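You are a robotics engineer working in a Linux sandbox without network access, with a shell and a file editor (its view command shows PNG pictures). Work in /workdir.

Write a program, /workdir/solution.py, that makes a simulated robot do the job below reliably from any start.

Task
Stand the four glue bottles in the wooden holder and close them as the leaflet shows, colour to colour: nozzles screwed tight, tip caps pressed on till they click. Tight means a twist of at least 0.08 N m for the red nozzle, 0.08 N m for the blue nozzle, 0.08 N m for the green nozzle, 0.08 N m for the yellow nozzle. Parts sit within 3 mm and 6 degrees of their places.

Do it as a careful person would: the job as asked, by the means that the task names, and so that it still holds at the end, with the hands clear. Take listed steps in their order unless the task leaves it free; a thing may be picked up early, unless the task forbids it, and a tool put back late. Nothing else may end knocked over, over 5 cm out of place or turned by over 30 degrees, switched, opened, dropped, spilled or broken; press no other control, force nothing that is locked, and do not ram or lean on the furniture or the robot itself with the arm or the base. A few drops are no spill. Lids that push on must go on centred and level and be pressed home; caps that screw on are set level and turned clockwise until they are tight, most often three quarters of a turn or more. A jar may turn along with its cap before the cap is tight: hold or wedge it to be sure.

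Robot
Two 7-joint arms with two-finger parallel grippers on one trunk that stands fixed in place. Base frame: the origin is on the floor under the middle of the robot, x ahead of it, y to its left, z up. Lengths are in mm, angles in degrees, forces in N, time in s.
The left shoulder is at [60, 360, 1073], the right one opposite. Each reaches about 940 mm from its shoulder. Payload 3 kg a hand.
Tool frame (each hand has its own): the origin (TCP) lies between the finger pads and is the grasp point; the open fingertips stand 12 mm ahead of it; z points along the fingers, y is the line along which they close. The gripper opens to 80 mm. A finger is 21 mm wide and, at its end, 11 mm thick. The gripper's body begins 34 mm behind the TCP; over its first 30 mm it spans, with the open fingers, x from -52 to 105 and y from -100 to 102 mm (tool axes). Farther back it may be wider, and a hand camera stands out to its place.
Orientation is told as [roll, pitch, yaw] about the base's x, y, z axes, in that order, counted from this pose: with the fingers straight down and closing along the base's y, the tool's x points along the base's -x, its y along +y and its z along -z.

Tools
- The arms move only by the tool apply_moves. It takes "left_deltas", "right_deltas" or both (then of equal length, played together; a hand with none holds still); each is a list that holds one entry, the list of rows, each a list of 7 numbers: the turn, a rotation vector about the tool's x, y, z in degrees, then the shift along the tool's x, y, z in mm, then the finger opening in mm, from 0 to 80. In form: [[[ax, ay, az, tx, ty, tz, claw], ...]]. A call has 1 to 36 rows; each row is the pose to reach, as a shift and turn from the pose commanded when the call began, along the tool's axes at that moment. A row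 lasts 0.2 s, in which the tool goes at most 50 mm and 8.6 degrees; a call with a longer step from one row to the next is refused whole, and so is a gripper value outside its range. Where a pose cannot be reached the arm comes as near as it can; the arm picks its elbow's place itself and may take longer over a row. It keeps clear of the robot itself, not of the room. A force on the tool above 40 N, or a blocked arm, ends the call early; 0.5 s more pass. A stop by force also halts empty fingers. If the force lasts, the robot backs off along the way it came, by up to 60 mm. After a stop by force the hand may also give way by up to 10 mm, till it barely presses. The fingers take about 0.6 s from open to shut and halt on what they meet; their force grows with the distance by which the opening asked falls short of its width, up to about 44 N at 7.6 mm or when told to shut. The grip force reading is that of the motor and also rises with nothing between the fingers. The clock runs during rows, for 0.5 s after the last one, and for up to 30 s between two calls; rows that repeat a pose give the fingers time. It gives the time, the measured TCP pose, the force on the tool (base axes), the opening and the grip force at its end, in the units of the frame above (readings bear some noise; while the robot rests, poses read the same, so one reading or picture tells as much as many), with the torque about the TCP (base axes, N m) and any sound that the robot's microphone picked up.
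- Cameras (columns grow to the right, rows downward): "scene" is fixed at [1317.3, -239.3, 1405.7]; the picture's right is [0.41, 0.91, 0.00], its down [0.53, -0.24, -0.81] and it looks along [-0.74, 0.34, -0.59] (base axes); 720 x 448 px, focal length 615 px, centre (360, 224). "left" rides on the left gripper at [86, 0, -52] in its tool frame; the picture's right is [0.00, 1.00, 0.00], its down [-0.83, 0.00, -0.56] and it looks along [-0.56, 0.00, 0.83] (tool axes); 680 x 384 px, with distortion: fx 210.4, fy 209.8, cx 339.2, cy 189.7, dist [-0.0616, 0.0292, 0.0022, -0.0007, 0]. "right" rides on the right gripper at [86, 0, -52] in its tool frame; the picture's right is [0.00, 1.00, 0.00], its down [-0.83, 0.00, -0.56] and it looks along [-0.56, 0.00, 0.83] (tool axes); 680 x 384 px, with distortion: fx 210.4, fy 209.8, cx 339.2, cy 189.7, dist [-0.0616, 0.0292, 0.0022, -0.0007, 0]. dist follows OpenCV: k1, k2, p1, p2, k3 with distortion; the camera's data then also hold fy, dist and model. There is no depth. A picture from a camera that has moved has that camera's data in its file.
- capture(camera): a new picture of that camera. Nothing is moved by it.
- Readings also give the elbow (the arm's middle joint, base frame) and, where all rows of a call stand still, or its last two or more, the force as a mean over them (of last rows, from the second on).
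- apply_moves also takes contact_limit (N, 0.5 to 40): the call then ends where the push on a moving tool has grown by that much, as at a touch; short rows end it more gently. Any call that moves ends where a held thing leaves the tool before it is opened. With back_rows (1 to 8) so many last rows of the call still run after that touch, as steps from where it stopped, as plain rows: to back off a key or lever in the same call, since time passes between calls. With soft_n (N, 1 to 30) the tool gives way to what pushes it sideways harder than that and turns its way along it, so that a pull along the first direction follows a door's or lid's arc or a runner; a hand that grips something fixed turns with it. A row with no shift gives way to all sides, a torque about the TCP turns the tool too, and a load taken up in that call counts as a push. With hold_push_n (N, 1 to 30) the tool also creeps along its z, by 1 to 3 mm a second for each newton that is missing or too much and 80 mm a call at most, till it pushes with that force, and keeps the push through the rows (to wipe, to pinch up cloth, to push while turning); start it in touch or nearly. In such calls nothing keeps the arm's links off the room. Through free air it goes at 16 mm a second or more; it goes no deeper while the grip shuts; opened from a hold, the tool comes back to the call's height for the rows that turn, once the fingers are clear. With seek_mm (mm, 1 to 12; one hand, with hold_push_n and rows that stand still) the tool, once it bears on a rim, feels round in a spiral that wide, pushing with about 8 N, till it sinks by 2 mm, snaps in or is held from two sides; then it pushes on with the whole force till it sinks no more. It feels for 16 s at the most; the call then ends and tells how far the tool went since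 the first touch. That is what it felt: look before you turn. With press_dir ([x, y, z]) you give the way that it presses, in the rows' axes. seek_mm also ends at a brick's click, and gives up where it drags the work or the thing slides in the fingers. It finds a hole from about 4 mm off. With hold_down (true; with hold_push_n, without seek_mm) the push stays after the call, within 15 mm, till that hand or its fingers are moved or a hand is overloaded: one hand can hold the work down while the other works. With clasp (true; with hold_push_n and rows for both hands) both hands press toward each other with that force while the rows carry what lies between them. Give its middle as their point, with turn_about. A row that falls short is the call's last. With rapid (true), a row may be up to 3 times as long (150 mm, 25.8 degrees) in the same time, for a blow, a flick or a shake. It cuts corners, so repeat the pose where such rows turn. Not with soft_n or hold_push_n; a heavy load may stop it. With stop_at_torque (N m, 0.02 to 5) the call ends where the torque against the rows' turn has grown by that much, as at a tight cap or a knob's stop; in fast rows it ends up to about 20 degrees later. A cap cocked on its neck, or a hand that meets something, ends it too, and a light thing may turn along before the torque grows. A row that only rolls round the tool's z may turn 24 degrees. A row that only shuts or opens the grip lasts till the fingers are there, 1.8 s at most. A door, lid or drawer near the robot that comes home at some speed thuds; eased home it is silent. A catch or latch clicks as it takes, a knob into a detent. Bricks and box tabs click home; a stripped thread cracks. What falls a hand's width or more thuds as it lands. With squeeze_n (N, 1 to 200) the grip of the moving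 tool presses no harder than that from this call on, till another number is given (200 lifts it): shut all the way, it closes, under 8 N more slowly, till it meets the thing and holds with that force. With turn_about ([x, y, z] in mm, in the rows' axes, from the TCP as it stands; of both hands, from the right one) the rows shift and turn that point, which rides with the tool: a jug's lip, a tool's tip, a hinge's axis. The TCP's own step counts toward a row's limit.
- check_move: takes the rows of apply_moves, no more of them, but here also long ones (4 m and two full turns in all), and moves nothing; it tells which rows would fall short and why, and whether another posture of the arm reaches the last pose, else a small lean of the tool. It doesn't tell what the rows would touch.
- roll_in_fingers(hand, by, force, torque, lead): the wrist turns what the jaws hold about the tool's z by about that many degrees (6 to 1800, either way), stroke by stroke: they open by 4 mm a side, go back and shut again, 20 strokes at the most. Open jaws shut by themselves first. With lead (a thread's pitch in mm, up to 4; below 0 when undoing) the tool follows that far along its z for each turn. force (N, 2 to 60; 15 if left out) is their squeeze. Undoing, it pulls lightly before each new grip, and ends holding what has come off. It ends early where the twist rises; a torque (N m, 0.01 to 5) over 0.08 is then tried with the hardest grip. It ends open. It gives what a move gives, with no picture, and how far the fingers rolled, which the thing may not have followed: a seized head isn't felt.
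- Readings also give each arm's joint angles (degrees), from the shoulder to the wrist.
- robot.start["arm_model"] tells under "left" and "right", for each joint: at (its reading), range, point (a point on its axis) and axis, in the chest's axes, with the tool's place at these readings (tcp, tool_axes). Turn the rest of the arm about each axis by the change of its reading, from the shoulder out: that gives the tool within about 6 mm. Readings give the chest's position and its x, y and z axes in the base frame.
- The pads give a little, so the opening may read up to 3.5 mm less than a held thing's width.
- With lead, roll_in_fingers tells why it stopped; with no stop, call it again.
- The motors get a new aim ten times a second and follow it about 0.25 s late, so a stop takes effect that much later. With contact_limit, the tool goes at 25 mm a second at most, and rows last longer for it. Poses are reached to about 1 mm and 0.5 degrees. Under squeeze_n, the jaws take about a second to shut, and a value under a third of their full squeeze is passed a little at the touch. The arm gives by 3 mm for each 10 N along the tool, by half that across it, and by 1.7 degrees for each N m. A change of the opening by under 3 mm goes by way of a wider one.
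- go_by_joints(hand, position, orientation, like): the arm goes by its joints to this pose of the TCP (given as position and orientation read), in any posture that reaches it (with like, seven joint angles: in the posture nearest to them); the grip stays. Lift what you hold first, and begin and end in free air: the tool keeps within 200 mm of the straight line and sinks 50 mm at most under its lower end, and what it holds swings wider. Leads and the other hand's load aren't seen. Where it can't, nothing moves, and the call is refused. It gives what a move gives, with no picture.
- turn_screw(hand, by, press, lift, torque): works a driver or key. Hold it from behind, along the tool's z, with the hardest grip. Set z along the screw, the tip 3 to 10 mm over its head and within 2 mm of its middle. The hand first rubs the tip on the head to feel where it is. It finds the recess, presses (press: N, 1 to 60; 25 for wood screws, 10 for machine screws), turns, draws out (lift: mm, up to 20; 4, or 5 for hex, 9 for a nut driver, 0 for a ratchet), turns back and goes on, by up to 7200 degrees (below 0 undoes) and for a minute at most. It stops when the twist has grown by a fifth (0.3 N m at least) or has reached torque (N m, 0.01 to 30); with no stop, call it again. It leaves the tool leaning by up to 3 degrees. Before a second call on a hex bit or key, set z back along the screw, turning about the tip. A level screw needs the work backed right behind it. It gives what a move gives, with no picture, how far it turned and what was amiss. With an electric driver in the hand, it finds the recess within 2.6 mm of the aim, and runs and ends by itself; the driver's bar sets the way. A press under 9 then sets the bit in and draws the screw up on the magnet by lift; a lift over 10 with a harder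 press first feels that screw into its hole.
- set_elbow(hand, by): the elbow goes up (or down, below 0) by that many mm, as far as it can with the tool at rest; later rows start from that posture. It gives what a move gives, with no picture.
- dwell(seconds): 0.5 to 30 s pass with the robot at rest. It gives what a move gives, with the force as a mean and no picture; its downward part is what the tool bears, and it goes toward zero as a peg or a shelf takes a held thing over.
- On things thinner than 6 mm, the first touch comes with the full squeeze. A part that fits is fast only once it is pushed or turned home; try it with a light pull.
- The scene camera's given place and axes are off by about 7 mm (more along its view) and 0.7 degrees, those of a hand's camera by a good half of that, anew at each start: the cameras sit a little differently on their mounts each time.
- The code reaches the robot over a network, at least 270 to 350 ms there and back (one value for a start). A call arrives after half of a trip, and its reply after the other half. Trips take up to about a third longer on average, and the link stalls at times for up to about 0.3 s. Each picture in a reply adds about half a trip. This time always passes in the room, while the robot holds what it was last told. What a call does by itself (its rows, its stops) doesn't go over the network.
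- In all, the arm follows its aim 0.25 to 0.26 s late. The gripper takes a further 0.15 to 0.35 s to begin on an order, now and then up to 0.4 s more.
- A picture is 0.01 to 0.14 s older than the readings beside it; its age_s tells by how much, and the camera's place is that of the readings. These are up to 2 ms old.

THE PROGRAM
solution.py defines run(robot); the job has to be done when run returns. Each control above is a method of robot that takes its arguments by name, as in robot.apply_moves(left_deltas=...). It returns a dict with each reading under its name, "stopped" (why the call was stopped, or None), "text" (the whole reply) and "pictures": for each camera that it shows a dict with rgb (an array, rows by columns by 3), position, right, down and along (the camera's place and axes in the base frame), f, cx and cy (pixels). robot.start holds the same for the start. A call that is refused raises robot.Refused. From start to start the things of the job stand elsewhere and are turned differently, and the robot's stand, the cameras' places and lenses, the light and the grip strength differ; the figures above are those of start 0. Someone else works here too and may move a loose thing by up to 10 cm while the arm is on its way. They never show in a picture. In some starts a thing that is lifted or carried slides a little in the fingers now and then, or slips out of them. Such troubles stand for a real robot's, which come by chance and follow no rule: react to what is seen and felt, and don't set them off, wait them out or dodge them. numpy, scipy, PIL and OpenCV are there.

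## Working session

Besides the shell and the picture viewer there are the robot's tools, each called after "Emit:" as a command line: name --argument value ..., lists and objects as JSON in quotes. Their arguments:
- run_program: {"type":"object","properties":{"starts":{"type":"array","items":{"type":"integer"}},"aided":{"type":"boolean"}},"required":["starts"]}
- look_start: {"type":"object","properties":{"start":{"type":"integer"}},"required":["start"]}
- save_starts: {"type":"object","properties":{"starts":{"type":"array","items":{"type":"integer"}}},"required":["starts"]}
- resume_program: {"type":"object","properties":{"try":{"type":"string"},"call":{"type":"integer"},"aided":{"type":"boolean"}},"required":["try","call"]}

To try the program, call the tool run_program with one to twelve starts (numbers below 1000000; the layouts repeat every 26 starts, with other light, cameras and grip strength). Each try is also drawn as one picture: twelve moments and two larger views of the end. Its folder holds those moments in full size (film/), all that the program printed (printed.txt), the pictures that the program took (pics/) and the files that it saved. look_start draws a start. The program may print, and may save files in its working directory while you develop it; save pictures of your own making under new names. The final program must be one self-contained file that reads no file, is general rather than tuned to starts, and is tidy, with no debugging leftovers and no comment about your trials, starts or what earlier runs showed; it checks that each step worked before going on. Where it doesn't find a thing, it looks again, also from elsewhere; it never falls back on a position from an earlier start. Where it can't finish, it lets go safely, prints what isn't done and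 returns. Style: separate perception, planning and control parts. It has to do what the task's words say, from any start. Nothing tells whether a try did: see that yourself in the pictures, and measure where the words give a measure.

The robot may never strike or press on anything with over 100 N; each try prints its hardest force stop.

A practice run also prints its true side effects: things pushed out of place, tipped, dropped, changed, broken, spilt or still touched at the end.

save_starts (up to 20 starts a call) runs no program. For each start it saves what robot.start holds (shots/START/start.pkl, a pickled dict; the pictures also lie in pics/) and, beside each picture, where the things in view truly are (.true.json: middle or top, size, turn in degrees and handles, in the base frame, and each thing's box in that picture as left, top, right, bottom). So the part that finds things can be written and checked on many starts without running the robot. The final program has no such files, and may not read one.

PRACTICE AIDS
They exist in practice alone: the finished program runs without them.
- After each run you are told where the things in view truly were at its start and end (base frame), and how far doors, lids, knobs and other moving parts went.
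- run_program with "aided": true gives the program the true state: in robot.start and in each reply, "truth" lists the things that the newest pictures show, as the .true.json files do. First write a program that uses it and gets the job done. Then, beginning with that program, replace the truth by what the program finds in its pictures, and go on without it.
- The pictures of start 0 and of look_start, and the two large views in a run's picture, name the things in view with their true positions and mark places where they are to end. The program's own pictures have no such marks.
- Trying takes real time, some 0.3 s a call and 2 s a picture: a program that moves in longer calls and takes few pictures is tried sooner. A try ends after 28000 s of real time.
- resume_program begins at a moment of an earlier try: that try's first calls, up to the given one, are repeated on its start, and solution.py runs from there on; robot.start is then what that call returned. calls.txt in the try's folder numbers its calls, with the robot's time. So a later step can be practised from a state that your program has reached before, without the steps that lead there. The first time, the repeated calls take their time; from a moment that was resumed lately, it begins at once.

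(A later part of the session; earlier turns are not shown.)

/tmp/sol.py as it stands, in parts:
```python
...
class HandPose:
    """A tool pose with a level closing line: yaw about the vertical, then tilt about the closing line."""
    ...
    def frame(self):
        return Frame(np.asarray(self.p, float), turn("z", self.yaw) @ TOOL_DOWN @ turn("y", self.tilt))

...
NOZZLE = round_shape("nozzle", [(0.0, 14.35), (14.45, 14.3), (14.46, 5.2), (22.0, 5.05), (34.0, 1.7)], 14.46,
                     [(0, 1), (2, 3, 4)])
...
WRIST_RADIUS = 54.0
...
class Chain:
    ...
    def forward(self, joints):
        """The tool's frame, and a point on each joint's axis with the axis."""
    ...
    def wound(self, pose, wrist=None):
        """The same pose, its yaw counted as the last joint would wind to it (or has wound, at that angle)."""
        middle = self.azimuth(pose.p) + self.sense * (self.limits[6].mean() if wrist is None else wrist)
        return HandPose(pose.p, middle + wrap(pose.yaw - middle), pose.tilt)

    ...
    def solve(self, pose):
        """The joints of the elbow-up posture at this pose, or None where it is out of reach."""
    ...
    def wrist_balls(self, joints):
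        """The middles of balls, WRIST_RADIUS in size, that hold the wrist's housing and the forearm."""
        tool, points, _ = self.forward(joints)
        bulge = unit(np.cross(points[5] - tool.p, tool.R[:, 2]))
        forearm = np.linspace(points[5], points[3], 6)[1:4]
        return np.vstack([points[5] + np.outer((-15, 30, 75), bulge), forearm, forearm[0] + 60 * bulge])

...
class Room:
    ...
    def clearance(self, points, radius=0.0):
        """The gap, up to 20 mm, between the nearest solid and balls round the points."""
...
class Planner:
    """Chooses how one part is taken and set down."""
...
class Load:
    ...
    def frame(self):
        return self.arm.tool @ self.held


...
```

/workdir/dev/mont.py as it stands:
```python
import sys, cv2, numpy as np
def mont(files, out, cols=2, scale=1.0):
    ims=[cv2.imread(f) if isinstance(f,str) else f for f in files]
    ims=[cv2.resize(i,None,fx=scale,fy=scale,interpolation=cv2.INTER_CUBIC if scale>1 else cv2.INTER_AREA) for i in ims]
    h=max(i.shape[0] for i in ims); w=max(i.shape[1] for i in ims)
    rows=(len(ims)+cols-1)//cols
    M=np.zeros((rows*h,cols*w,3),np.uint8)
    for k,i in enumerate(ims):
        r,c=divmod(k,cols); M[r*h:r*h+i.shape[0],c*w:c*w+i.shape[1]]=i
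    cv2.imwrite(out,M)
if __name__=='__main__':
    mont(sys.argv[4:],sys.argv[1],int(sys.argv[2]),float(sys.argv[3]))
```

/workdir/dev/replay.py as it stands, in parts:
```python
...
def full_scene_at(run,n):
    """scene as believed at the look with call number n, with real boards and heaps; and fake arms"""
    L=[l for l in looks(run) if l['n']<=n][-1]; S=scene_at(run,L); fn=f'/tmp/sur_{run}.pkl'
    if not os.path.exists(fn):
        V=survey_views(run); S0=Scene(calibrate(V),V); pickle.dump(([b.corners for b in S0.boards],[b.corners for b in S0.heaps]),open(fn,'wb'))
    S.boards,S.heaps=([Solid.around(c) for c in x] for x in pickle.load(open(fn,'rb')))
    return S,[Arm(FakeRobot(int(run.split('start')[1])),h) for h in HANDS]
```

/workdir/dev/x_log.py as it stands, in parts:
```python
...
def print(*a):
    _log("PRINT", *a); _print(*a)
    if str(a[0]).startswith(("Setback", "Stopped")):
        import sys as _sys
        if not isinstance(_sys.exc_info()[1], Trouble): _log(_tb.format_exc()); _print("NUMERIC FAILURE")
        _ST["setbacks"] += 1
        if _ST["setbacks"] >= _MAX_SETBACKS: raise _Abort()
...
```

View /workdir/runs/027_start53/film.png

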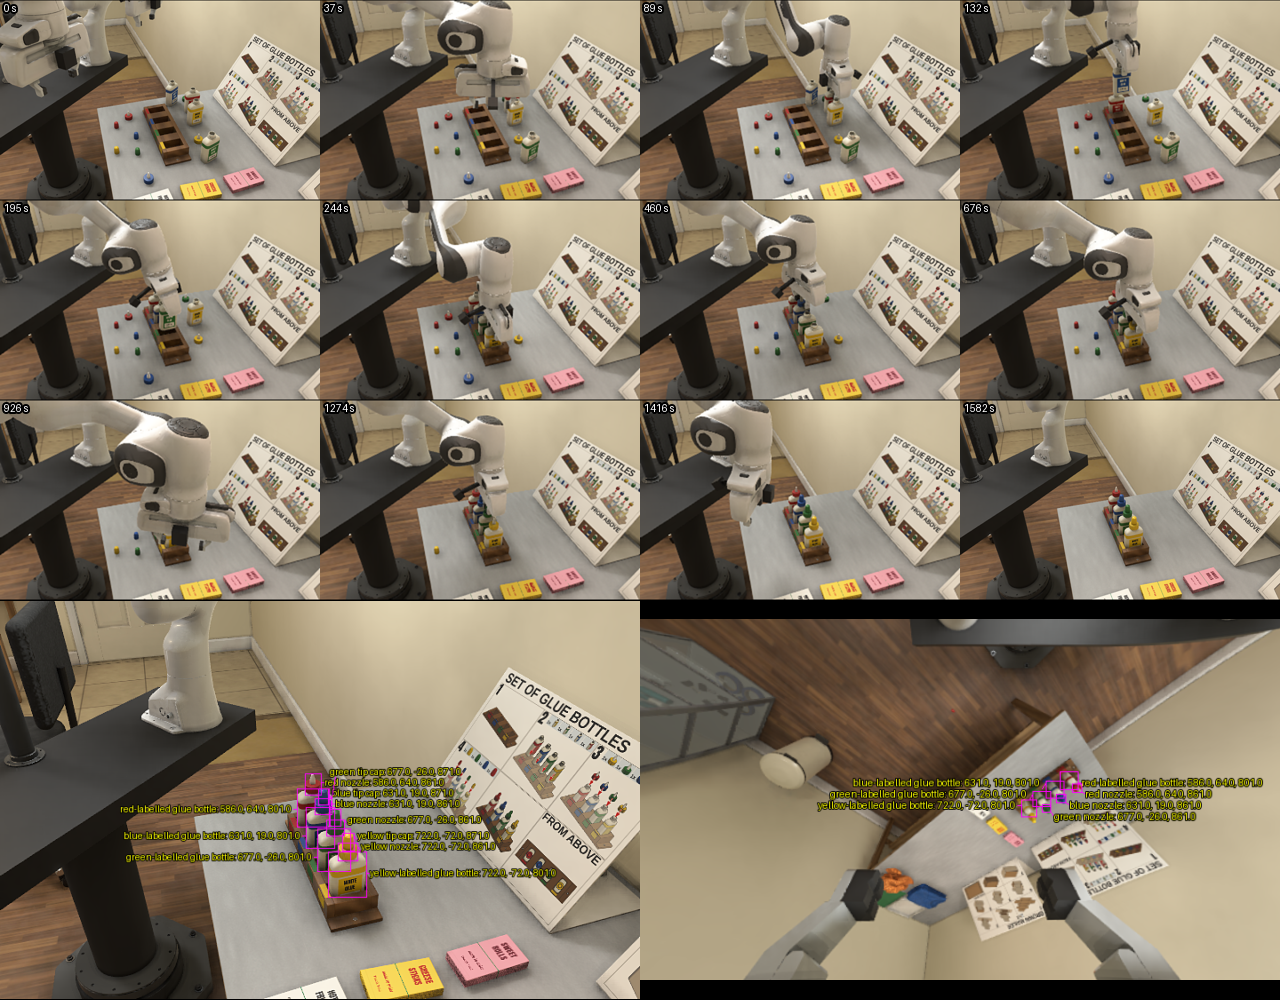

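```bash
cd /workdir; for s in 52 55; do echo == $s; n=$(grep -n "PRINT" runs/027_start$s/log.txt | head -1 | cut -d: -f1); sed -n "$((n-11)),$((n+22))p" runs/027_start$s/log.txt | cut -c1-200; done
```

```text
== 52
#182    look left [631.   60.6 908. ] q [ 13.  29.  17. 105. -10.  48. -56.]
#182    refit blue bottle F[633.   61.  747.9]y90l0.0 1.20 0.00 -> fit F[632.4  60.1 747.9]y91l0.0 a0.88 n48  
#182    refit blue nozzle F[632.4  60.1 850.7]y91l0.0 0.50 3.0 -> fit F[632.2  60.3 844.9]y91l0.0 a0.86 n76  
#182    is_seated blue nozzle -> True  
#182 > assemble green nozzle t=501.4
#187    look right [654.3 -45.1 801.9] q [ 27.  42.   1.  98.  -1.  40. -61.]
#187    refit green nozzle F[653.4 -45.2 739.9]y15l0.0 4.0 -> fit F[653.2 -44.8 739.9]y15l0.0 a0.92 n75  
#187 > grip right green nozzle GH[653.3 -45.  756.4]y90t0.0w29 t=513.4
#188    settle H[653.3 -45.  793.4]y90t0.0 1.20 -> None | [653.4 -44.6 793.8] F[ 0.4 -0.1 -0.4] op44.5 gf0.0   
#189    lower 756.4 3.0 5.0 -> True | [653.9 -43.5 760.8] F[ 0.2  0.3 -0.4] op44.4 gf0.0  stopped in row 13 
#189    took green nozzle M 2.3 right GH[653.4 -45.2 756.4]y90t0.0w29 seat F[696.5  60.2 849.9]y89l0.0
#189 PRINT Setback: the hand met something over the green nozzle.
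#189 > recover t=519.0
#191 > seek green nozzle t=522.2
#195    look right [587.2 -80.  940.3] q [ 31.  20.  -3. 111.   1.  54.  -1.]
#199    look right [723.9 -22.3 929.4] q [  24.   41.    4.   81.   -4.   54. -169.]
#202    look right [ 682.5 -114.   950.6] q [ 22.  28.   0.  98.  -6.  54. -87.]
#205    look right [607.3  14.1 929.7] q [ 34.  29.  -1. 100.   7.  52.  81.]
#205    refit green bottle F[696.5  60.2 747.9]y89l0.0 1.20 0.00 -> fit F[697.3  60.4 747.9]y90l0.0 a0.83 n317  
#205    refit green nozzle F[697.3  60.4 849.9]y90l0.0 0.50 3.0 -> fit F[697.5  59.1 850.2]y90l0.0 a0.11 n266  
#205    is_seated green nozzle -> False  
#205    find_on_seat green nozzle -> False  
#205    refit green nozzle F[653.5 -44.9 739.9]y-4l0.0 4.0 0.00 0.00 -> fit F[653.5 -44.9 739.9]y-4l0.0 a0.82 n202  
#205    best_pose green nozzle [653.3 -45.  739.9] 280.0 -> (0.99,F[653.5 -44.9 739.9]y-4l0.0)  [1.1s]
#205    refit yellow nozzle F[676.4 -95.1 739.9]y23l0.0 1.00 -> fit F[676.4 -94.7 739.9]y23l0.0 a0.86 n208  
#205    refit red tip cap F[606.6 -49.1 739.9]y21l0.0 1.00 -> fit F[606.2 -48.9 739.9]y21l0.0 a0.99 n111  
#205    refit blue tip cap F[592.8 -80.1 739.9]y-0l0.0 1.00 -> fit F[593.3 -80.3 739.9]y-0l0.0 a0.83 n108  
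#205    refit green tip cap F[472.8  54.9 739.9]y-19l0.0 1.00 -> fit F[473.   55.2 739.9]y-19l0.0 a0.80 n76  
#205    refit yellow tip cap F[535.  -73.4 739.9]y4l0.0 1.00 -> fit F[534.9 -72.6 739.9]y4l0.0 a0.98 n62  
#205 > assemble yellow nozzle t=547.8
#210    look left [676.  -94.  801.2] q [36. 60.  1. 65. -1. 55. -8.]
#210    refit yellow nozzle F[676.4 -95.1 739.9]y23l0.0 4.0 -> fit F[676.4 -95.6 739.9]y23l0.0 a0.95 n74  
#210 > grip left yellow nozzle GH[676.4 -95.3 756.4]y-45t0.0w29 t=561.5
#211    settle H[676.4 -95.3 793.4]y-45t0.0 1.20 -> None | [677.1 -95.5 792.4] F[ 0.   0.2 -0.7] op44.0 gf0.0   
== 55
#26    find yellow tip cap [514.8  60.  739.7] 480.0 -> True  [1.8s]
#26 > assemble red bottle t=43.6
#29    look right [593.8 188.3 870.5] q [46. 53. -1. 66.  1. 60. 38.]
#29    refit red bottle F[594.4 188.4 739.7]y8l0.0 4.0 -> fit F[594.2 188.3 739.7]y6l0.0 a0.62 n127  
#29 > grip right red bottle GH[594.3 188.3 825.7]y7t0.0w30 t=81.5
#30    settle H[594.3 188.3 862.7]y7t0.0 1.20 -> None | [594.3 188.5 862.7] F[-0.3  0.7 -0.6] op44.9 gf0.0   
#31    lower 825.7 3.0 5.0 -> False | [594.3 188.6 826. ] F[ 0.1 -0.6  0.8] op44.9 gf0.1   
#32    jaws 0.00 -> None | [594.4 188.5 825.7] F[ 0.9 -0.4 -0.1] op29.4 gf21.4   
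#33    took red bottle M 0.7 right GH[594.4 188.4 825.7]y8t0.0w30 seat F[418.8  60.  747.7]y90l0.0
#33 > set_on t=90.5
#37    look right [418.9  59.3 880.6] q [ 48.  17.   2. 127.  -1.  36. -40.]
#37 PRINT Setback: the red bottle is not properly between the fingers.
#37 > recover t=97.4
#39 > put_down t=100.9
#43    look right [485.2 -78.9 849.7] q [ 36.  16.  -3. 136.   2.  28. -57.]
#43 > lower_to_table t=106.3
#47    lower 751.7 2.0 5.0 -> True | [484.1 -78.9 849.5] F[ 0.4 -0.2 -0.4] op19.5 gf21.2  stopped in row 15 
#48    jaws 45.0 -> None | [484.1 -78.9 849.5] F[-0.7  0.4  0. ] op44.5 gf0.0   
#49 > seek red bottle t=119.1
#53    look right [ 421.6 -120.3  940.2] q [ 33.  -5.   0. 145.   0.  45.  -0.]
#57    look right [552.3 -49.2 929.8] q [  29.   14.    4.  124.   -3.   37. -169.]
#60    look right [ 519.7 -144.8  949.7] q [ 30.   3.  -4. 135.  -7.  42. -87.]
#63    look right [432.7 -24.8 929.6] q [ 40.   4.   1. 136.   8.  40.  82.]
#63    refit red bottle F[418.8  60.  747.7]y90l0.0 1.20 0.00 -> fit F[417.3  59.  747.7]y90l0.0 a0.14 n408  
#63    is_seated red bottle -> False  
#63    find_on_seat red bottle -> False  
#63    refit red bottle F[481.9 -78.2 739.7]y92l0.0 4.0 0.00 0.00 -> fit F[483.3 -78.1 739.7]y93l0.0 a0.72 n686  
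#63    best_pose red bottle [484.2 -78.9 816.8] 280.0 -> (0.89,F[483.3 -78.1 739.7]y93l0.0)  [1.9s]
#63    refit blue nozzle F[522.6 171.3 739.7]y-9l0.0 1.00 -> fit F[522.8 170.9 739.7]y-9l0.0 a0.75 n141  
#63    refit yellow nozzle F[465.3 139.5 739.7]y11l0.0 1.00 -> fit F[465.7 139.2 739.7]y11l0.0 a0.88 n128  
#63    refit red tip cap F[ 400.  -109.2  739.7]y21l0.0 1.00 -> fit F[ 400.3 -108.6  739.7]y21l0.0 a0.89 n87  
#63    refit blue tip cap F[438.9 -32.8 739.7]y5l0.0 1.00 -> fit F[439.2 -32.9 739.7]y5l0.0 a0.54 n83  
#63    refit green tip cap F[580.2 -39.3 739.7]y22l0.0 1.00 -> fit F[580.1 -39.3 739.7]y22l0.0 a0.63 n83  
#63    refit yellow tip cap F[524.3 -29.7 739.7]y27l0.0 1.00 -> fit F[524.3 -29.7 739.7]y27l0.0 a0.92 n79  
```

```bash
cd /workdir; for s in 56; do echo == $s; for n in $(grep -n "PRINT Set" runs/027_start$s/log.txt | cut -d: -f1); do echo ...; sed -n "$((n-9)),$((n+12))p" runs/027_start$s/log.txt | cut -c1-190; done; done
```

```text
== 56
...
#30    look left [711.3  98.1 870.1] q [21. 40.  1. 90. -1. 50. -8.]
#30    refit red bottle F[711.5  97.5 739.4]y150l0.0 4.0 -> fit F[712.1  97.8 739.4]y150l0.0 a0.77 n124  
#30 > grip left red bottle GH[711.8  97.7 825.4]y-30t0.0w30 t=80.9
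#31    settle H[711.8  97.7 862.4]y-30t0.0 1.20 -> None | [712.3  98.6 862.8] F[-0.9 -0.6  0.1] op45.1 gf0.1   
#32    lower 825.4 3.0 5.0 -> False | [712.   98.5 825.7] F[0.2 0.7 0.3] op45.1 gf0.0   
#33    jaws 0.00 -> None | [712.   98.4 825.9] F[ 0.1 -0.1 -0.3] op29.0 gf28.0   
#34    took red bottle M 0.6 left GH[711.5  97.5 825.4]y-30t0.0w30 seat F[656.6  -6.4 747.4]y45l0.0
#34 > set_on t=88.9
#38    look left [657.9  -4.2 880.1] q [32. 39. -0. 91.  0. 50. 76.]
#38 PRINT Setback: the red bottle is not properly between the fingers.
#38 > recover t=95.7
#40 > put_down t=98.9
#44    look left [736.5  63.1 843.7] q [24. 50. -0. 77.  0. 53. 69.]
#44 > lower_to_table t=104.0
#48    lower 751.4 2.0 5.0 -> True | [735.8  63.2 843.7] F[-0.2  0.   0. ] op23.9 gf28.8  stopped in row 19 
#49    jaws 45.0 -> None | [735.7  63.2 843.7] F[ 0.3 -0.8  0.1] op44.9 gf0.0   
#50 > seek red bottle t=117.1
#54    look left [666.9  93.  939. ] q [23. 30.  1. 94. -0. 60.  0.]
#58    look left [809.   46.6 929.5] q [  22.   60.    2.   47.   -3.   68. -170.]
#61    look left [760.5 134.3 949.6] q [ 19.  41.   0.  77.  -6.  63. -87.]
#64    look left [693.7   1.3 930.5] q [29. 41. -0. 79.  6. 60. 82.]
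#64    refit red bottle F[656.6  -6.4 747.4]y45l0.0 1.20 0.00 -> fit F[656.5  -6.5 747.4]y37l0.0 a0.17 n382  
...
#156    look left [862.8  52.5 801.6] q [  22.   70.   -2.   58.  -20.   22. -147.]
#156    refit red nozzle F[862.9  51.8 739.4]y-1l0.0 4.0 -> fit F[862.5  51.2 739.4]y-1l0.0 a0.85 n65  
#160    look left [862.8  51.4 801.9] q [  20.   69.    0.   60.  -21.   17. -151.]
#160    refit red nozzle F[862.7  51.5 739.4]y-1l0.0 4.0 -> fit F[862.6  51.  739.4]y-1l0.0 a0.83 n66  
#160 > grip left red nozzle GH[862.6  51.3 756.9]y170t35.0w29 t=356.4
#161    settle H[862.6  51.3 793.9]y170t35.0 1.20 -> None | [862.   50.8 794.1] F[0.3 0.3 0.3] op44.2 gf0.1   
#162    !! apply_moves t 362.4 None stopped in row 13 (left hand): the arm was blocked (forearm on something outside); the commanded pose is now the measured one
#162    lower 756.9 3.0 5.0 -> True | [859.9  59.8 771.8] F[0.4 0.1 0.5] op44.2 gf0.0  stopped in row 13 
#162    took red nozzle M 5.4 left GH[862.7  51.5 756.9]y170t35.0w29 seat F[656.8  -7.4 849.4]y44l0.0
#162 PRINT Setback: the hand met something over the red nozzle.
#162 > recover t=362.4
#164 > seek red nozzle t=365.6
#168    look left [773.9  84.  938.3] q [21. 54.  0. 53. -0. 78.  0.]
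#172    look left [805.2  85.4 929.3] q [  18.   53.    4.   60.   -4.   63. -169.]
#175    look left [805.9 145.2 949.4] q [ 18.  52.  -1.  58.  -4.  71. -87.]
#178    look left [770.4  13.7 929.6] q [26. 58. -3. 49.  8. 74. 81.]
#178    refit red bottle F[656.8  -7.4 747.4]y44l0.0 1.20 0.00 -> fit F[655.9  -6.2 747.4]y44l0.0 a0.82 n232  
#178    refit red nozzle F[655.9  -6.2 849.4]y44l0.0 0.50 3.0 -> fit F[655.7  -6.9 842.3]y44l0.0 a0.05 n214  
#178    is_seated red nozzle -> False  
#178    find_on_seat red nozzle -> False  
#178    refit red nozzle F[862.9  51.  739.4]y29l0.0 4.0 0.00 0.00 -> fit F[862.9  51.2 739.4]y29l0.0 a0.89 n194  
#178    best_pose red nozzle [862.6  51.3 739.4] 280.0 -> (1.10,F[862.9  51.2 739.4]y29l0.0)  [2.7s]
...
#279    settle H[863.1  51.1 793.8]y195t42.5 1.20 -> None | [863.8  50.7 794.9] F[-0.8 -0.1 -0.7] op43.9 gf0.1   
#280    lower 756.8 3.0 5.0 -> False | [863.6  50.2 756.9] F[0.9 0.8 1.1] op43.9 gf0.1   
#281    jaws 0.00 -> None | [862.8  50.5 756.9] F[-0.2 -0.2  0.3] op27.9 gf27.9   
#282    took red nozzle M 8.4 left GH[863.4  51.2 756.8]y195t42.5w29 seat F[655.9  -6.2 849.4]y44l0.0
#282 > set_on t=774.7
#286    look left [655.2  -5.5 887.3] q [ 35.  33.  -1. 105. -72.  32. -70.]
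#286    in_hand red nozzle F[-12.    0.   12.7]y-19l137.5 -> F[-12.    0.2  12.7]y-19l137.5 world F[655.   -5.8 869.8]y29l0.1  
#286    refit red bottle F[655.9  -6.2 747.4]y44l0.0 1.20 0.00 -> fit F[655.8  -6.2 747.4]y42l0.0 a0.29 n76  
#286    measure_seat red nozzle -> None  
#286 PRINT Setback: the seat of the red nozzle is not as expected.
#286 > recover t=780.7
#288 > put_down t=784.0
#292    look left [ 631.1 -177.1  773.6] q [ 49.  62.  -2.  72. -60.  42. -71.]
#292    in_hand red nozzle F[-12.    0.2  12.7]y-19l137.5 -> F[-13.5   0.2  14.3]y-19l137.5 world F[ 630.9 -177.4  753.9]y29l0.1  
#294    lower 751.0 1.5 5.0 -> True | [ 631.2 -176.5  756.8] F[-0.3 -0.5  0.8] op28.0 gf27.7  stopped in row 9  
#295    jaws 44.0 -> None | [ 630.6 -175.7  756.8] F[-1.  -0.5  0.2] op44.0 gf0.0   
#297 > assemble red nozzle t=798.6
#302    look right [ 631.3 -176.9  801.3] q [ 17.  33.   1. 116.  -2.  31.   4.]
#302    refit red nozzle F[ 630.6 -176.5  739.4]y-45l0.0 4.0 -> fit F[ 632.4 -174.7  739.4]y-45l0.0 a0.95 n74  
#302 > grip right red nozzle GH[ 632.4 -174.7  755.9]y15t0.0w29 t=811.3
#303    settle H[ 632.4 -174.7  792.9]y15t0.0 1.20 -> None | [ 632.5 -174.8  793.6] F[0. 0. 0.] op43.3 gf0.1   
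#304    lower 755.9 3.0 5.0 -> False | [ 633.1 -174.8  756.4] F[-0.7 -0.1 -0.1] op43.3 gf0.1   
...
#331    refit red nozzle F[656.2  -6.3 849.9]y48l0.0 0.50 3.0 -> fit F[656.6  -6.4 843.7]y48l0.0 a0.93 n74  
#331    is_seated red nozzle -> True  
#331 > assemble red tip cap t=916.7
#335    look right [774.6   2.6 799.4] q [  25.   70.    5.   46.   -4.   61. -192.]
#335    refit red tip cap F[774.6   2.9 739.4]y-4l0.0 4.0 -> fit F[773.9   1.9 739.4]y-4l0.0 a1.00 n46  
#335 > grip right red tip cap GH[774.3   2.4 755.4]y220t2.5w16 t=938.0
#336    settle H[774.3   2.4 792.4]y220t2.5 1.20 -> None | [775.    2.5 792.3] F[ 0.3 -0.1  0.4] op32.4 gf0.0   
#337    lower 755.4 3.0 5.0 -> True | [773.7   3.4 759.9] F[0.2 1.  1. ] op32.4 gf0.0  stopped in row 13 
#337    took red tip cap M 4.0 right GH[774.6   2.9 755.4]y220t2.5w16 seat F[656.6  -6.4 859.7]y48l0.0
#337 PRINT Setback: the hand met something over the red tip cap.
#337 > recover t=943.5
#339 > seek red tip cap t=946.7
#343    look right [708.5 -32.3 939.3] q [27. 43.  0. 74.  0. 68. -0.]
#347    look right [774.1 -11.2 929.8] q [  25.   53.    2.   59.   -3.   63. -169.]
#350    look right [783.1 -74.4 949.3] q [ 24.  52.  -2.  57.  -4.  71. -88.]
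#353    look right [730.1  62.3 929.5] q [31. 60. -1. 46.  6. 75. 82.]
#353    refit red bottle F[656.2  -6.3 747.4]y48l0.0 1.20 0.00 -> fit F[656.5  -6.9 747.4]y47l0.0 a0.65 n246  
#353    refit red nozzle F[656.5  -6.9 843.7]y47l0.0 0.50 3.0 -> fit F[656.7  -6.7 844.7]y47l0.0 a0.97 n117  
#353    refit red tip cap F[656.7  -6.7 860.7]y47l0.0 0.50 3.0 -> fit F[656.5  -7.3 852.3]y47l0.0 a0.20 n66  
#353    is_seated red tip cap -> False  [1.0s]
#353    find_on_seat red tip cap -> False  [1.0s]
#353    refit red tip cap F[774.7   2.8 739.4]y-11l0.0 4.0 0.00 0.00 -> fit F[774.4   2.7 739.4]y-11l0.0 a0.69 n105  
```

```bash
cd /workdir; ls runs/027_start56; sed -n '160,164p;335,339p' runs/027_start56/calls.txt | cut -c1-400; echo; sed -n '188,191p' runs/027_start52/calls.txt | cut -c1-400; cat dev/replay.py; for s in 57; do echo == $s; for n in $(grep -n "PRINT Set" runs/027_start$s/log.txt | cut -d: -f1); do echo ...; sed -n "$((n-9)),$((n+7))p" runs/027_start$s/log.txt | cut -c1-190; done; done
```

```text
calls.txt
film
film.png
log.txt
looks.pkl
pics
printed.txt
solution.py
160 356.7 s capture
161 358.2 s apply_moves
162 362.4 s apply_moves
163 363.8 s apply_moves
164 365.6 s apply_moves
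335 938.3 s capture
336 939.9 s apply_moves
337 943.5 s apply_moves
338 944.9 s apply_moves
339 946.7 s apply_moves

188 515.3 s apply_moves
189 519.0 s apply_moves
190 520.4 s apply_moves
191 522.2 s apply_moves
from load import *
def looks(run):
    LL=pickle.load(open(f'/workdir/runs/{run}/looks.pkl','rb'))
    F=sorted((f for f in glob.glob(f'/workdir/runs/{run}/pics/*.png') if not os.path.basename(f).startswith('000')),key=lambda f:int(os.path.basename(f).split('_')[0]))
    for L,f in zip(LL,F): L['file']=f; assert L['hand'] in f
    return LL
def look_view(run,L,mount=None):
    f=L['file']
    p=pic(f); tool=Frame(*L['tool'])
    if mount is None:
        mount=Mount(p,tool); mount.given=Frame(*L['given']); mount.error=Frame.step(L['error'])
    v=View(p,mount,tool,L['opening']); v.name=L['n']; v.hand=L['hand']; v.truth=L['truth']; return v
def survey_views(run):
    LL=[L for L in looks(run) if L['holder'] is None]; M={}; V=[]
    for L in LL:
        v=look_view(run,L,M.get(L['hand'])); M[L['hand']]=v.mount; V.append(v)
    first=[]
    for c in HANDS:
        p=pic(f'/workdir/runs/{run}/pics/000_{c}.png'); first.append(View(p,M[c],Frame(np.array(p['position'],float),Rotation.from_matrix(np.array([p['right'],p['down'],p['along']]).T).as_matrix())@M[c].given.inverse,80))
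    return first+V
def scene_at(run,L):
    S=Scene.__new__(Scene); hp,hy,order=L['holder']; S.holder=H=Holder(Frame.upright(*hp,hy),order); S.table=H.table
    S.parts={(sh,c):Part(sh,c) for sh in SHAPES for c in order}
    for p in S.parts.values():
        if str(p) in L['parts']: a,R,p.placed=L['parts'][str(p)]; p.frame=Frame(a,R); p.done=p.placed
    S.boards=[Solid.around(H.frame([(u,250+z*.6+w,z) for u in (-330,700) for z in (0,400) for w in (0,6)])).down_to(740)]
    S.heaps=[Solid.box((240,-170,0),(300,210,18)).at(H.frame)]
    S.standing_room=[a for a,R,pl in [l for l in looks(run) if l['parts']][0]['parts'].values()]
    return S
class FakeRobot:
    def __init__(s,n): s.start=start(n)
def full_scene_at(run,n):
    """scene as believed at the look with call number n, with real boards and heaps; and fake arms"""
    L=[l for l in looks(run) if l['n']<=n][-1]; S=scene_at(run,L); fn=f'/tmp/sur_{run}.pkl'
    if not os.path.exists(fn):
        V=survey_views(run); S0=Scene(calibrate(V),V); pickle.dump(([b.corners for b in S0.boards],[b.corners for b in S0.heaps]),open(fn,'wb'))
    S.boards,S.heaps=([Solid.around(c) for c in x] for x in pickle.load(open(fn,'rb')))
    return S,[Arm(FakeRobot(int(run.split('start')[1])),h) for h in HANDS]
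== 57
...
#68    refit green bottle F[682.2 306.3 740.1]y160l0.0 4.0 -> fit F[681.9 306.4 740.1]y160l0.0 a0.70 n132  
#68    refit yellow bottle F[601.1 304.8 740.1]y36l0.0 1.00 -> fit F[600.4 304.7 740.1]y36l0.0 a0.72 n118  
#68 > grip left green bottle GH[682.1 306.4 826.1]y-20t15.0w30 t=163.3
#69    settle H[682.1 306.4 863.1]y-20t15.0 1.20 -> None | [681.7 306.5 863.3] F[ 0.1 -1.3  0.7] op45.0 gf0.1   
#70    lower 826.1 3.0 5.0 -> False | [682.6 305.9 826.6] F[-1.2 -0.1 -0.4] op45.0 gf0.1   
#71    jaws 0.00 -> None | [682.5 306.  826.7] F[-0.5 -0.5 -1.7] op29.3 gf27.7   
#72    took green bottle M 2.4 left GH[682.2 306.3 826.1]y-20t15.0w30 seat F[646.9 159.9 748.1]y90l0.0
#72 > set_on t=172.5
#76    look left [647.7 160.7 880.5] q [ 15.  26.   1. 114.  23.  38.  88.]
#76 PRINT Setback: the green bottle is not properly between the fingers.
#76 > recover t=180.0
#78 > put_down t=183.5
#82    look left [594.7  29.6 845.1] q [28. 37.  2. 97.  8. 59. 26.]
#82 > lower_to_table t=190.1
#86    lower 752.1 2.0 5.0 -> True | [758.5  31.3 847.9] F[ 0.9  0.3 -0.1] op24.1 gf28.3  stopped in row 17 
#87    jaws 45.0 -> None | [758.5  31.3 847.9] F[-0.4 -0.3 -0.9] op44.6 gf0.1   
#88 > seek green bottle t=204.4
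...
#135 > assemble green bottle t=300.4
#139    look left [794.8  31.8 871.2] q [24. 59.  0. 58. -4. 56. 26.]
#139    refit green bottle F[794.9  31.9 740.1]y-1l0.0 4.0 -> fit F[793.6  31.  740.1]y-0l0.0 a0.60 n127  
#139 > grip left green bottle GH[794.2  31.4 826.1]y-1t-7.5w30 t=308.8
#140    settle H[794.2  31.4 863.1]y-1t-7.5 1.20 -> None | [794.1  31.5 863. ] F[ 1.3 -0.5  0.3] op45.4 gf0.1   
#141    lower 826.1 3.0 5.0 -> False | [794.6  31.  825.6] F[ 0.3 -0.4 -0.4] op45.4 gf0.0   
#142    jaws 0.00 -> None | [794.7  30.9 826. ] F[0.2 0.1 0.1] op29.1 gf27.9   
#143    took green bottle M 3.2 left GH[794.9  31.9 826.1]y-1t-7.5w30 seat F[646.9 159.9 748.1]y90l0.0
#143 > set_on t=317.4
#143 PRINT Setback: the green bottle cannot be set down as it is held.
#143 > recover t=317.4
#145 > put_down t=320.3
#149    look left [592.9  31.6 841.5] q [ 32.  30.   0. 115.  -8.  29.  39.]
#149    in_hand green bottle F[11.4  0.3 84.7]y180l172.6 -> F[11.7  0.3 85.6]y180l172.4 world F[592.3  31.9 755.1]y0l0.4  
#151    lower 818.5 1.5 5.0 -> True | [593.5  30.6 826.2] F[-0.6  0.9  0.2] op29.1 gf27.9  stopped in row 8  
#152    jaws 45.0 -> None | [593.5  30.6 826.2] F[-0.1  1.7 -0.2] op45.3 gf0.0   
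#154 > assemble green bottle t=336.5
```

```bash
cd /workdir/dev; cat load.py | head -30; cat > r1.py <<'E'
from replay import *
np.set_printoptions(precision=1,suppress=True,linewidth=200)
S,arms=full_scene_at('027_start56',160)
a=arms[0]; ch=a.chain
pl=Planner(S,S.parts[NOZZLE,'red'])
for z in (801.9,793.9,780,771.8,756.9):
    pose=ch.wound(HandPose(np.array([862.6,51.3,z]),170,35)); j=ch.solve(pose); b=ch.wrist_balls(j)
    print(z,j,[round(pl.room.clearance(x[None],WRIST_RADIUS),1) for x in b])
print(b); t,P,A=ch.forward(j); print(P); print(A)
q=np.array([20,69,0,60,-21,17,-151.]); t,P,A=ch.forward(q); print(t.p); print(P)
for p in S.parts.values():
    if p.frame and p.placed: print(p,p.frame.p)
E
python3 r1.py; sed -n '/^#88 /,/^#135/p' ../runs/027_start57/log.txt | grep -v "1.00 -> fit\|look\|refit" | cut -c1-170
```

```text
import sys,glob,json,pickle,types,os,time,re
import numpy as np, cv2
sys.path.insert(0,'/workdir/dev')
from mont import mont
np.set_printoptions(precision=2,suppress=True,linewidth=200)
os.system('cat /workdir/src/*.py > /tmp/sol.py')
sys.path.insert(0,'/tmp')
from sol import *
import sol
HAND_CAMERA = Frame(np.array([86.4, 0.0, -52.2]), turn("y", -34.2) @ turn("z", 90.0))
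def pic(path):
    j=json.load(open(path[:-4]+'.json')); j['rgb']=cv2.imread(path)[...,::-1].copy(); return j
def pic_tool(p):
    axes=np.array([p["right"],p["down"],p["along"]],float).T
    return Frame(np.array(p['position'],float),Rotation.from_matrix(axes).as_matrix())@HAND_CAMERA.inverse
def truth(s):
    T={}
    for c in ['scene','left','right']:
        for t in json.load(open(f'/workdir/shots/{s%26}/pics/000_{c}.true.json'))['things']: T[t['name']]=t
    return T
def start(s): return pickle.load(open(f'/workdir/shots/{s%26}/start.pkl','rb'))
def start_views(s):
    d=start(s)['pictures']
    return [View(d[c],Mount(d[c],pic_tool(d[c])),pic_tool(d[c]),80) for c in HANDS]
def run_views(d,mounts=None,opening=80):
    V=[]; mounts=mounts or {}
    D=[np.array(m.split(),float) for m in re.findall(r'cam \[([^\]]*)\]',open(f'/workdir/runs/{d}/printed.txt').read())]
    for f in sorted(glob.glob(f'/workdir/runs/{d}/pics/*.png')):
        c=f[:-4].split('_')[-1]
        if c=='scene': continue
801.9 [  20.5   69.1    0.    60.5  -21.    16.9 -151.2] [20.0, 20.0, 8.5, 20.0, 20.0, 20.0, 20.0]
793.9 [  20.4   70.3    0.    59.6  -21.2   16.7 -151. ] [20.0, 20.0, 8.9, 20.0, 20.0, 20.0, 20.0]
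780 [  20.4   72.4    0.    57.7  -21.5   16.4 -150.7] [20.0, 20.0, 9.5, 20.0, 20.0, 20.0, 20.0]
771.8 [  20.4   73.9    0.    56.3  -21.5   16.4 -150.7] [20.0, 20.0, 9.4, 20.0, 20.0, 20.0, 20.0]
756.9 [  20.4   76.5    0.    53.7  -21.5   16.4 -150.7] [20.0, 20.0, 5.1, 20.0, 20.0, 20.0, 20.0]
[[699.3 137.1 886.7]
 [674.8 101.5 874. ]
 [650.2  66.  861.4]
 [626.2 149.4 919.3]
 [561.1 173.6 956.2]
 [496.1 197.8 993.1]
 [593.4 102.  902.5]]
[[  60.1  359.9 1073. ]
 [  60.1  359.9 1073. ]
 [ 348.1  252.9 1147. ]
 [ 366.1  246.1 1066.8]
 [ 691.2  125.2  882.5]
 [ 691.2  125.2  882.5]
 [ 806.1   61.3  838.8]]
[[ 0.   0.  -1. ]
 [ 0.3  0.9  0. ]
 [-0.9  0.3 -0.2]
 [ 0.3  0.9  0. ]
 [-0.7  0.3  0.6]
 [ 0.5  0.8  0.3]
 [-0.6  0.1  0.8]]
[867.8  56.9 808.1]
[[  60.1  359.9 1073. ]
 [  60.1  359.9 1073. ]
 [ 337.3  259.1 1186.3]
 [ 365.1  248.9 1109.2]
 [ 694.3  129.1  931.8]
 [ 694.3  129.1  931.8]
 [ 810.5   66.6  889.5]]
red bottle [656.8  -7.4 747.4]
blue bottle [702.5 -52.3 747.4]
green bottle [746.3 -96.9 747.4]
yellow bottle [ 793.9 -141.8  747.4]
#88 > seek green bottle t=204.4
#102    is_seated green bottle -> False  
#102    find_on_seat green bottle -> False  
#102    best_pose green bottle [766.4  31.4 816.1] 280.0 -> (0.75,F[794.2  31.5 740.1]y0l0.0)  [4.5s]
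#116    is_seated green bottle -> False  
#116    find_on_seat green bottle -> False  
#116    best_pose green bottle [614.9 159.9 740.1] 280.0 -> (0.81,F[794.9  31.9 740.1]y-1l0.0)  [1.8s]
#116 > assemble yellow bottle t=260.4
#120 > grip left yellow bottle GH[600.9 304.4 826.1]y36t0.0w30 t=269.4
#121    settle H[600.9 304.4 863.1]y36t0.0 1.20 -> None | [600.8 304.6 863.5] F[-0.2  0.4 -0.1] op44.7 gf0.0   
#122    lower 826.1 3.0 5.0 -> False | [600.7 304.6 826.4] F[-0.4 -0.6 -0.5] op44.7 gf0.1   
#123    jaws 0.00 -> None | [600.7 304.6 826.6] F[ 0.   0.  -0.3] op29.4 gf28.1   
#124    took yellow bottle M 0.3 left GH[601.1 304.8 826.1]y36t0.0w30 seat F[710.9 159.9 748.1]y90l0.0
#124 > set_on t=277.9
#128    in_hand yellow bottle F[ 0.1 -0.2 86.3]y-180l179.9 -> F[ 0.2 -0.3 86.5]y180l179.8 world F[710.8 160.4 793.3]y-90l0.1  
#128    measure_seat yellow bottle -> F[710.8 160.1 748.1]y90l0.0  
#131    settle H[711.2 160.2 868.7]y270t-0.2 0.50 -> None | [711.5 160.  868.3] F[-0.1 -0.2 -1.3] op29.4 gf27.9   
#132    lower 827.7 1.5 5.0 -> True | [711.8 159.7 834.3] F[0.7 0.3 0.3] op29.4 gf27.4  stopped in row 27 
#133    jaws 45.0 -> None | [711.8 159.7 834.3] F[ 0.  -0.2  0.7] op45.4 gf0.0   
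```

```bash
cd /workdir; cat > dev/probe_down.py <<'E'
import numpy as np
np.set_printoptions(precision=2, suppress=True)
def run(robot):
    h = "right"; s = robot.start; op = round(s[h + "_opening"])
    def mv(rows, **k):
        r = robot.apply_moves(right_deltas=[[[0, 0, 0, 0, 0, z, op] for z in rows]], **k)
        print(r[h + "_position"], r[h + "_orientation"], "F", r[h + "_force"], "M", r[h + "_moment"], (r["stopped"] or "")[:60])
        return r
    mv([0] * 12)
    mv(list(np.linspace(3, 28, 10)) + [28] * 3)
    for k in range(8):
        r = mv([1, 2] + [2] * 12)
        if np.linalg.norm(r[h + "_force"]) > 14 or r[h + "_position"][2] < 754: break
    robot.capture(camera="scene"); robot.capture(camera="right")
    mv(list(-np.linspace(3, 40, 10)))
E
cp dev/probe_down.py solution.py
```

```text
(no output)
```

Emit:
resume_program --try "027_start52" --call 188

```text
start 52: the program ran to its end; ended at 547 s after 12 calls; force stops 0; side effects: none; picture: runs/028_start52/film.png
truly, at the start (base frame, mm): red-labelled glue bottle middle [848.0, -36.0, 793.0], turned -161.0 degrees; blue-labelled glue bottle middle [694.0, 163.0, 793.0], turned -19.0 degrees; green-labelled glue bottle middle [818.0, 171.0, 793.0], turned -178.0 degrees; yellow-labelled glue bottle middle [544.0, 186.0, 793.0], turned -48.0 degrees; red nozzle middle [790.0, 268.0, 757.0], turned 127.0 degrees; red tip cap middle [607.0, -49.0, 752.0], turned 135.0 degrees; blue nozzle middle [507.0, -16.0, 757.0], turned 128.0 degrees; blue tip cap middle [877.0, 101.0, 752.0], turned 20.0 degrees; green nozzle middle [653.0, -45.0, 757.0], turned 170.0 degrees; green tip cap middle [473.0, 55.0, 752.0], turned -75.0 degrees; yellow nozzle middle [676.0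, -95.0, 757.0], turned -76.0 degrees; yellow tip cap middle [535.0, -73.0, 752.0], turned -58.0 degrees; glue bottle leaflet middle [753.0, 416.0, 873.0], turned -2.0 degrees; pink pouch bundle middle [935.0, 215.0, 748.0], turned 2.0 degrees
truly, at the end (base frame, mm): red-labelled glue bottle middle [569.0, 60.0, 801.0], turned -89.0 degrees; blue-labelled glue bottle middle [633.0, 59.0, 801.0], turned -89.0 degrees; green-labelled glue bottle middle [697.0, 60.0, 801.0], turned 90.0 degrees; yellow-labelled glue bottle middle [761.0, 60.0, 801.0], turned -90.0 degrees; red nozzle middle [569.0, 60.0, 861.0], turned 83.0 degrees; red tip cap middle [607.0, -48.0, 752.0], turned 136.0 degrees; blue nozzle middle [633.0, 59.0, 861.0], turned 114.0 degrees; blue tip cap middle [594.0, -80.0, 752.0], turned 70.0 degrees; green nozzle middle [653.0, -45.0, 757.0], turned 170.0 degrees; green tip cap middle [473.0, 55.0, 752.0], turned -75.0 degrees; yellow nozzle middle [676.0, -95.0, 757.0], turned -76.0 degrees; yellow tip cap middle [535.0, -73.0, 752.0], turned -58.0 degrees; white pouch bundle middle [935.0, -55.0, 748.0], turned 3.0 degrees; yellow pouch bundle middle [935.0, 80.0, 748.0], turned -4.0 degrees; pink pouch bundle middle [935.0, 215.0, 748.0], turned 2.0 degrees
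[653.7, -44.4, 793.8] [0.0, 0.0, 90.1] F [-0.7, -0.1, -0.1] M [0.0, -0.02, -0.02] 
[653.0, -44.7, 765.7] [0.0, 0.0, 90.0] F [0.4, 0.1, 0.5] M [-0.01, 0.0, -0.01] 
[654.1, -45.9, 763.5] [0.0, 0.0, 90.0] F [0.1, -0.1, -0.2] M [-0.01, 0.0, 0.0] 
[653.8, -45.2, 761.2] [0.0, 0.0, 90.0] F [-0.6, 0.5, 1.0] M [0.02, 0.0, 0.02] 
[653.9, -45.2, 760.7] [0.1, 0.0, 90.1] F [0.8, -0.1, 3.0] M [-0.02, 0.12, -0.05] 
[654.2, -45.2, 760.7] [0.3, 0.0, 90.1] F [-0.9, -0.1, 5.7] M [-0.06, 0.25, -0.01] 
[654.0, -45.3, 760.5] [0.4, 0.0, 90.1] F [-1.0, -0.2, 9.9] M [-0.03, 0.43, 0.0] 
[654.0, -45.2, 760.2] [0.6, 0.0, 90.1] F [-1.1, -0.3, 12.5] M [-0.02, 0.57, 0.03] 
[654.7, -44.8, 759.9] [1.0, 0.0, 90.2] F [-2.5, -2.9, 18.9] M [-0.1, 0.76, 0.05] 
[653.4, -45.2, 791.3] [-0.1, 0.0, 90.0] F [-0.2, 0.5, -0.4] M [-0.03, -0.01, -0.01]
```

Emit:
resume_program --try "027_start56" --call 336

```text
start 56: the program ran to its end; ended at 901 s after 11 calls; force stops 0; side effects: none; picture: runs/029_start56/film.png
truly, at the start (base frame, mm): red-labelled glue bottle middle [712.0, 98.0, 793.0], turned 150.0 degrees; blue-labelled glue bottle middle [560.0, -117.0, 793.0], turned -41.0 degrees; green-labelled glue bottle middle [908.0, -121.0, 793.0], turned 75.0 degrees; yellow-labelled glue bottle middle [496.0, -11.0, 793.0], turned 42.0 degrees; red nozzle middle [863.0, 51.0, 757.0], turned 39.0 degrees; red tip cap middle [775.0, 3.0, 752.0], turned -35.0 degrees; blue nozzle middle [642.0, -188.0, 757.0], turned -73.0 degrees; blue tip cap middle [499.0, -127.0, 752.0], turned 162.0 degrees; green nozzle middle [786.0, -296.0, 757.0], turned 115.0 degrees; green tip cap middle [803.0, 62.0, 752.0], turned -68.0 degrees; yellow nozzle middle [697.0, -270.0, 757.0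], turned 180.0 degrees; yellow tip cap middle [841.0, -225.0, 752.0], turned 33.0 degrees; white pouch bundle middle [834.0, -346.0, 748.0], turned -42.0 degrees; glue bottle leaflet middle [988.0, 168.0, 873.0], turned -45.0 degrees
truly, at the end (base frame, mm): red-labelled glue bottle middle [646.0, -19.0, 803.0], turned -135.0 degrees; blue-labelled glue bottle middle [702.0, -52.0, 801.0], turned -135.0 degrees; green-labelled glue bottle middle [747.0, -98.0, 801.0], turned 45.0 degrees; yellow-labelled glue bottle middle [793.0, -142.0, 801.0], turned 44.0 degrees; red nozzle middle [754.0, 181.0, 757.0], turned -36.0 degrees; red tip cap middle [775.0, 3.0, 752.0], turned -35.0 degrees; blue nozzle middle [702.0, -52.0, 861.0], turned -73.0 degrees; blue tip cap middle [499.0, -127.0, 752.0], turned 162.0 degrees; green nozzle middle [747.0, -98.0, 861.0], turned 130.0 degrees; green tip cap middle [803.0, 62.0, 752.0], turned -68.0 degrees; yellow nozzle middle [793.0, -142.0, 861.0], turned 166.0 degrees; yellow tip cap middle [841.0, -225.0, 752.0], turned 33.0 degrees; glue bottle leaflet middle [988.0, 168.0, 873.0], turned -45.0 degrees; pink pouch bundle middle [1025.0, -156.0, 748.0], turned -43.0 degrees; yellow pouch bundle middle [930.0, -251.0, 748.0], turned -49.0 degrees; white pouch bundle middle [834.0, -346.0, 748.0], turned -42.0 degrees
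[775.2, 1.4, 792.2] [-0.1, 2.5, -140.0] F [-0.1, 0.6, -0.3] M [-0.01, 0.01, -0.01] 
[776.0, 3.1, 765.3] [-0.1, 2.5, -140.0] F [0.3, 0.1, -0.5] M [0.02, 0.02, 0.01] 
[775.1, 2.9, 764.1] [-0.1, 2.4, -139.9] F [0.0, 0.5, 0.2] M [-0.03, 0.04, 0.03] 
[775.7, 3.2, 760.9] [-0.1, 2.3, -139.8] F [2.0, 1.0, 1.3] M [-0.12, 0.06, 0.08] 
[775.7, 2.4, 758.8] [0.0, 2.2, -139.8] F [1.2, 1.4, 1.4] M [-0.19, 0.11, 0.11] 
[777.0, 3.2, 756.2] [-0.1, 2.5, -140.0] F [-0.7, 0.0, 0.0] M [-0.04, 0.01, 0.0] 
[777.3, 3.5, 754.9] [-0.1, 2.5, -140.0] F [-0.3, 0.5, -0.1] M [0.04, 0.0, -0.02] 
[776.4, 4.2, 753.1] [-0.1, 2.5, -140.0] F [-0.2, -0.4, -0.6] M [0.0, 0.01, 0.0] 
[775.7, 1.6, 793.0] [-0.1, 2.5, -140.0] F [0.1, 0.7, 0.0] M [0.0, -0.01, -0.03]
```

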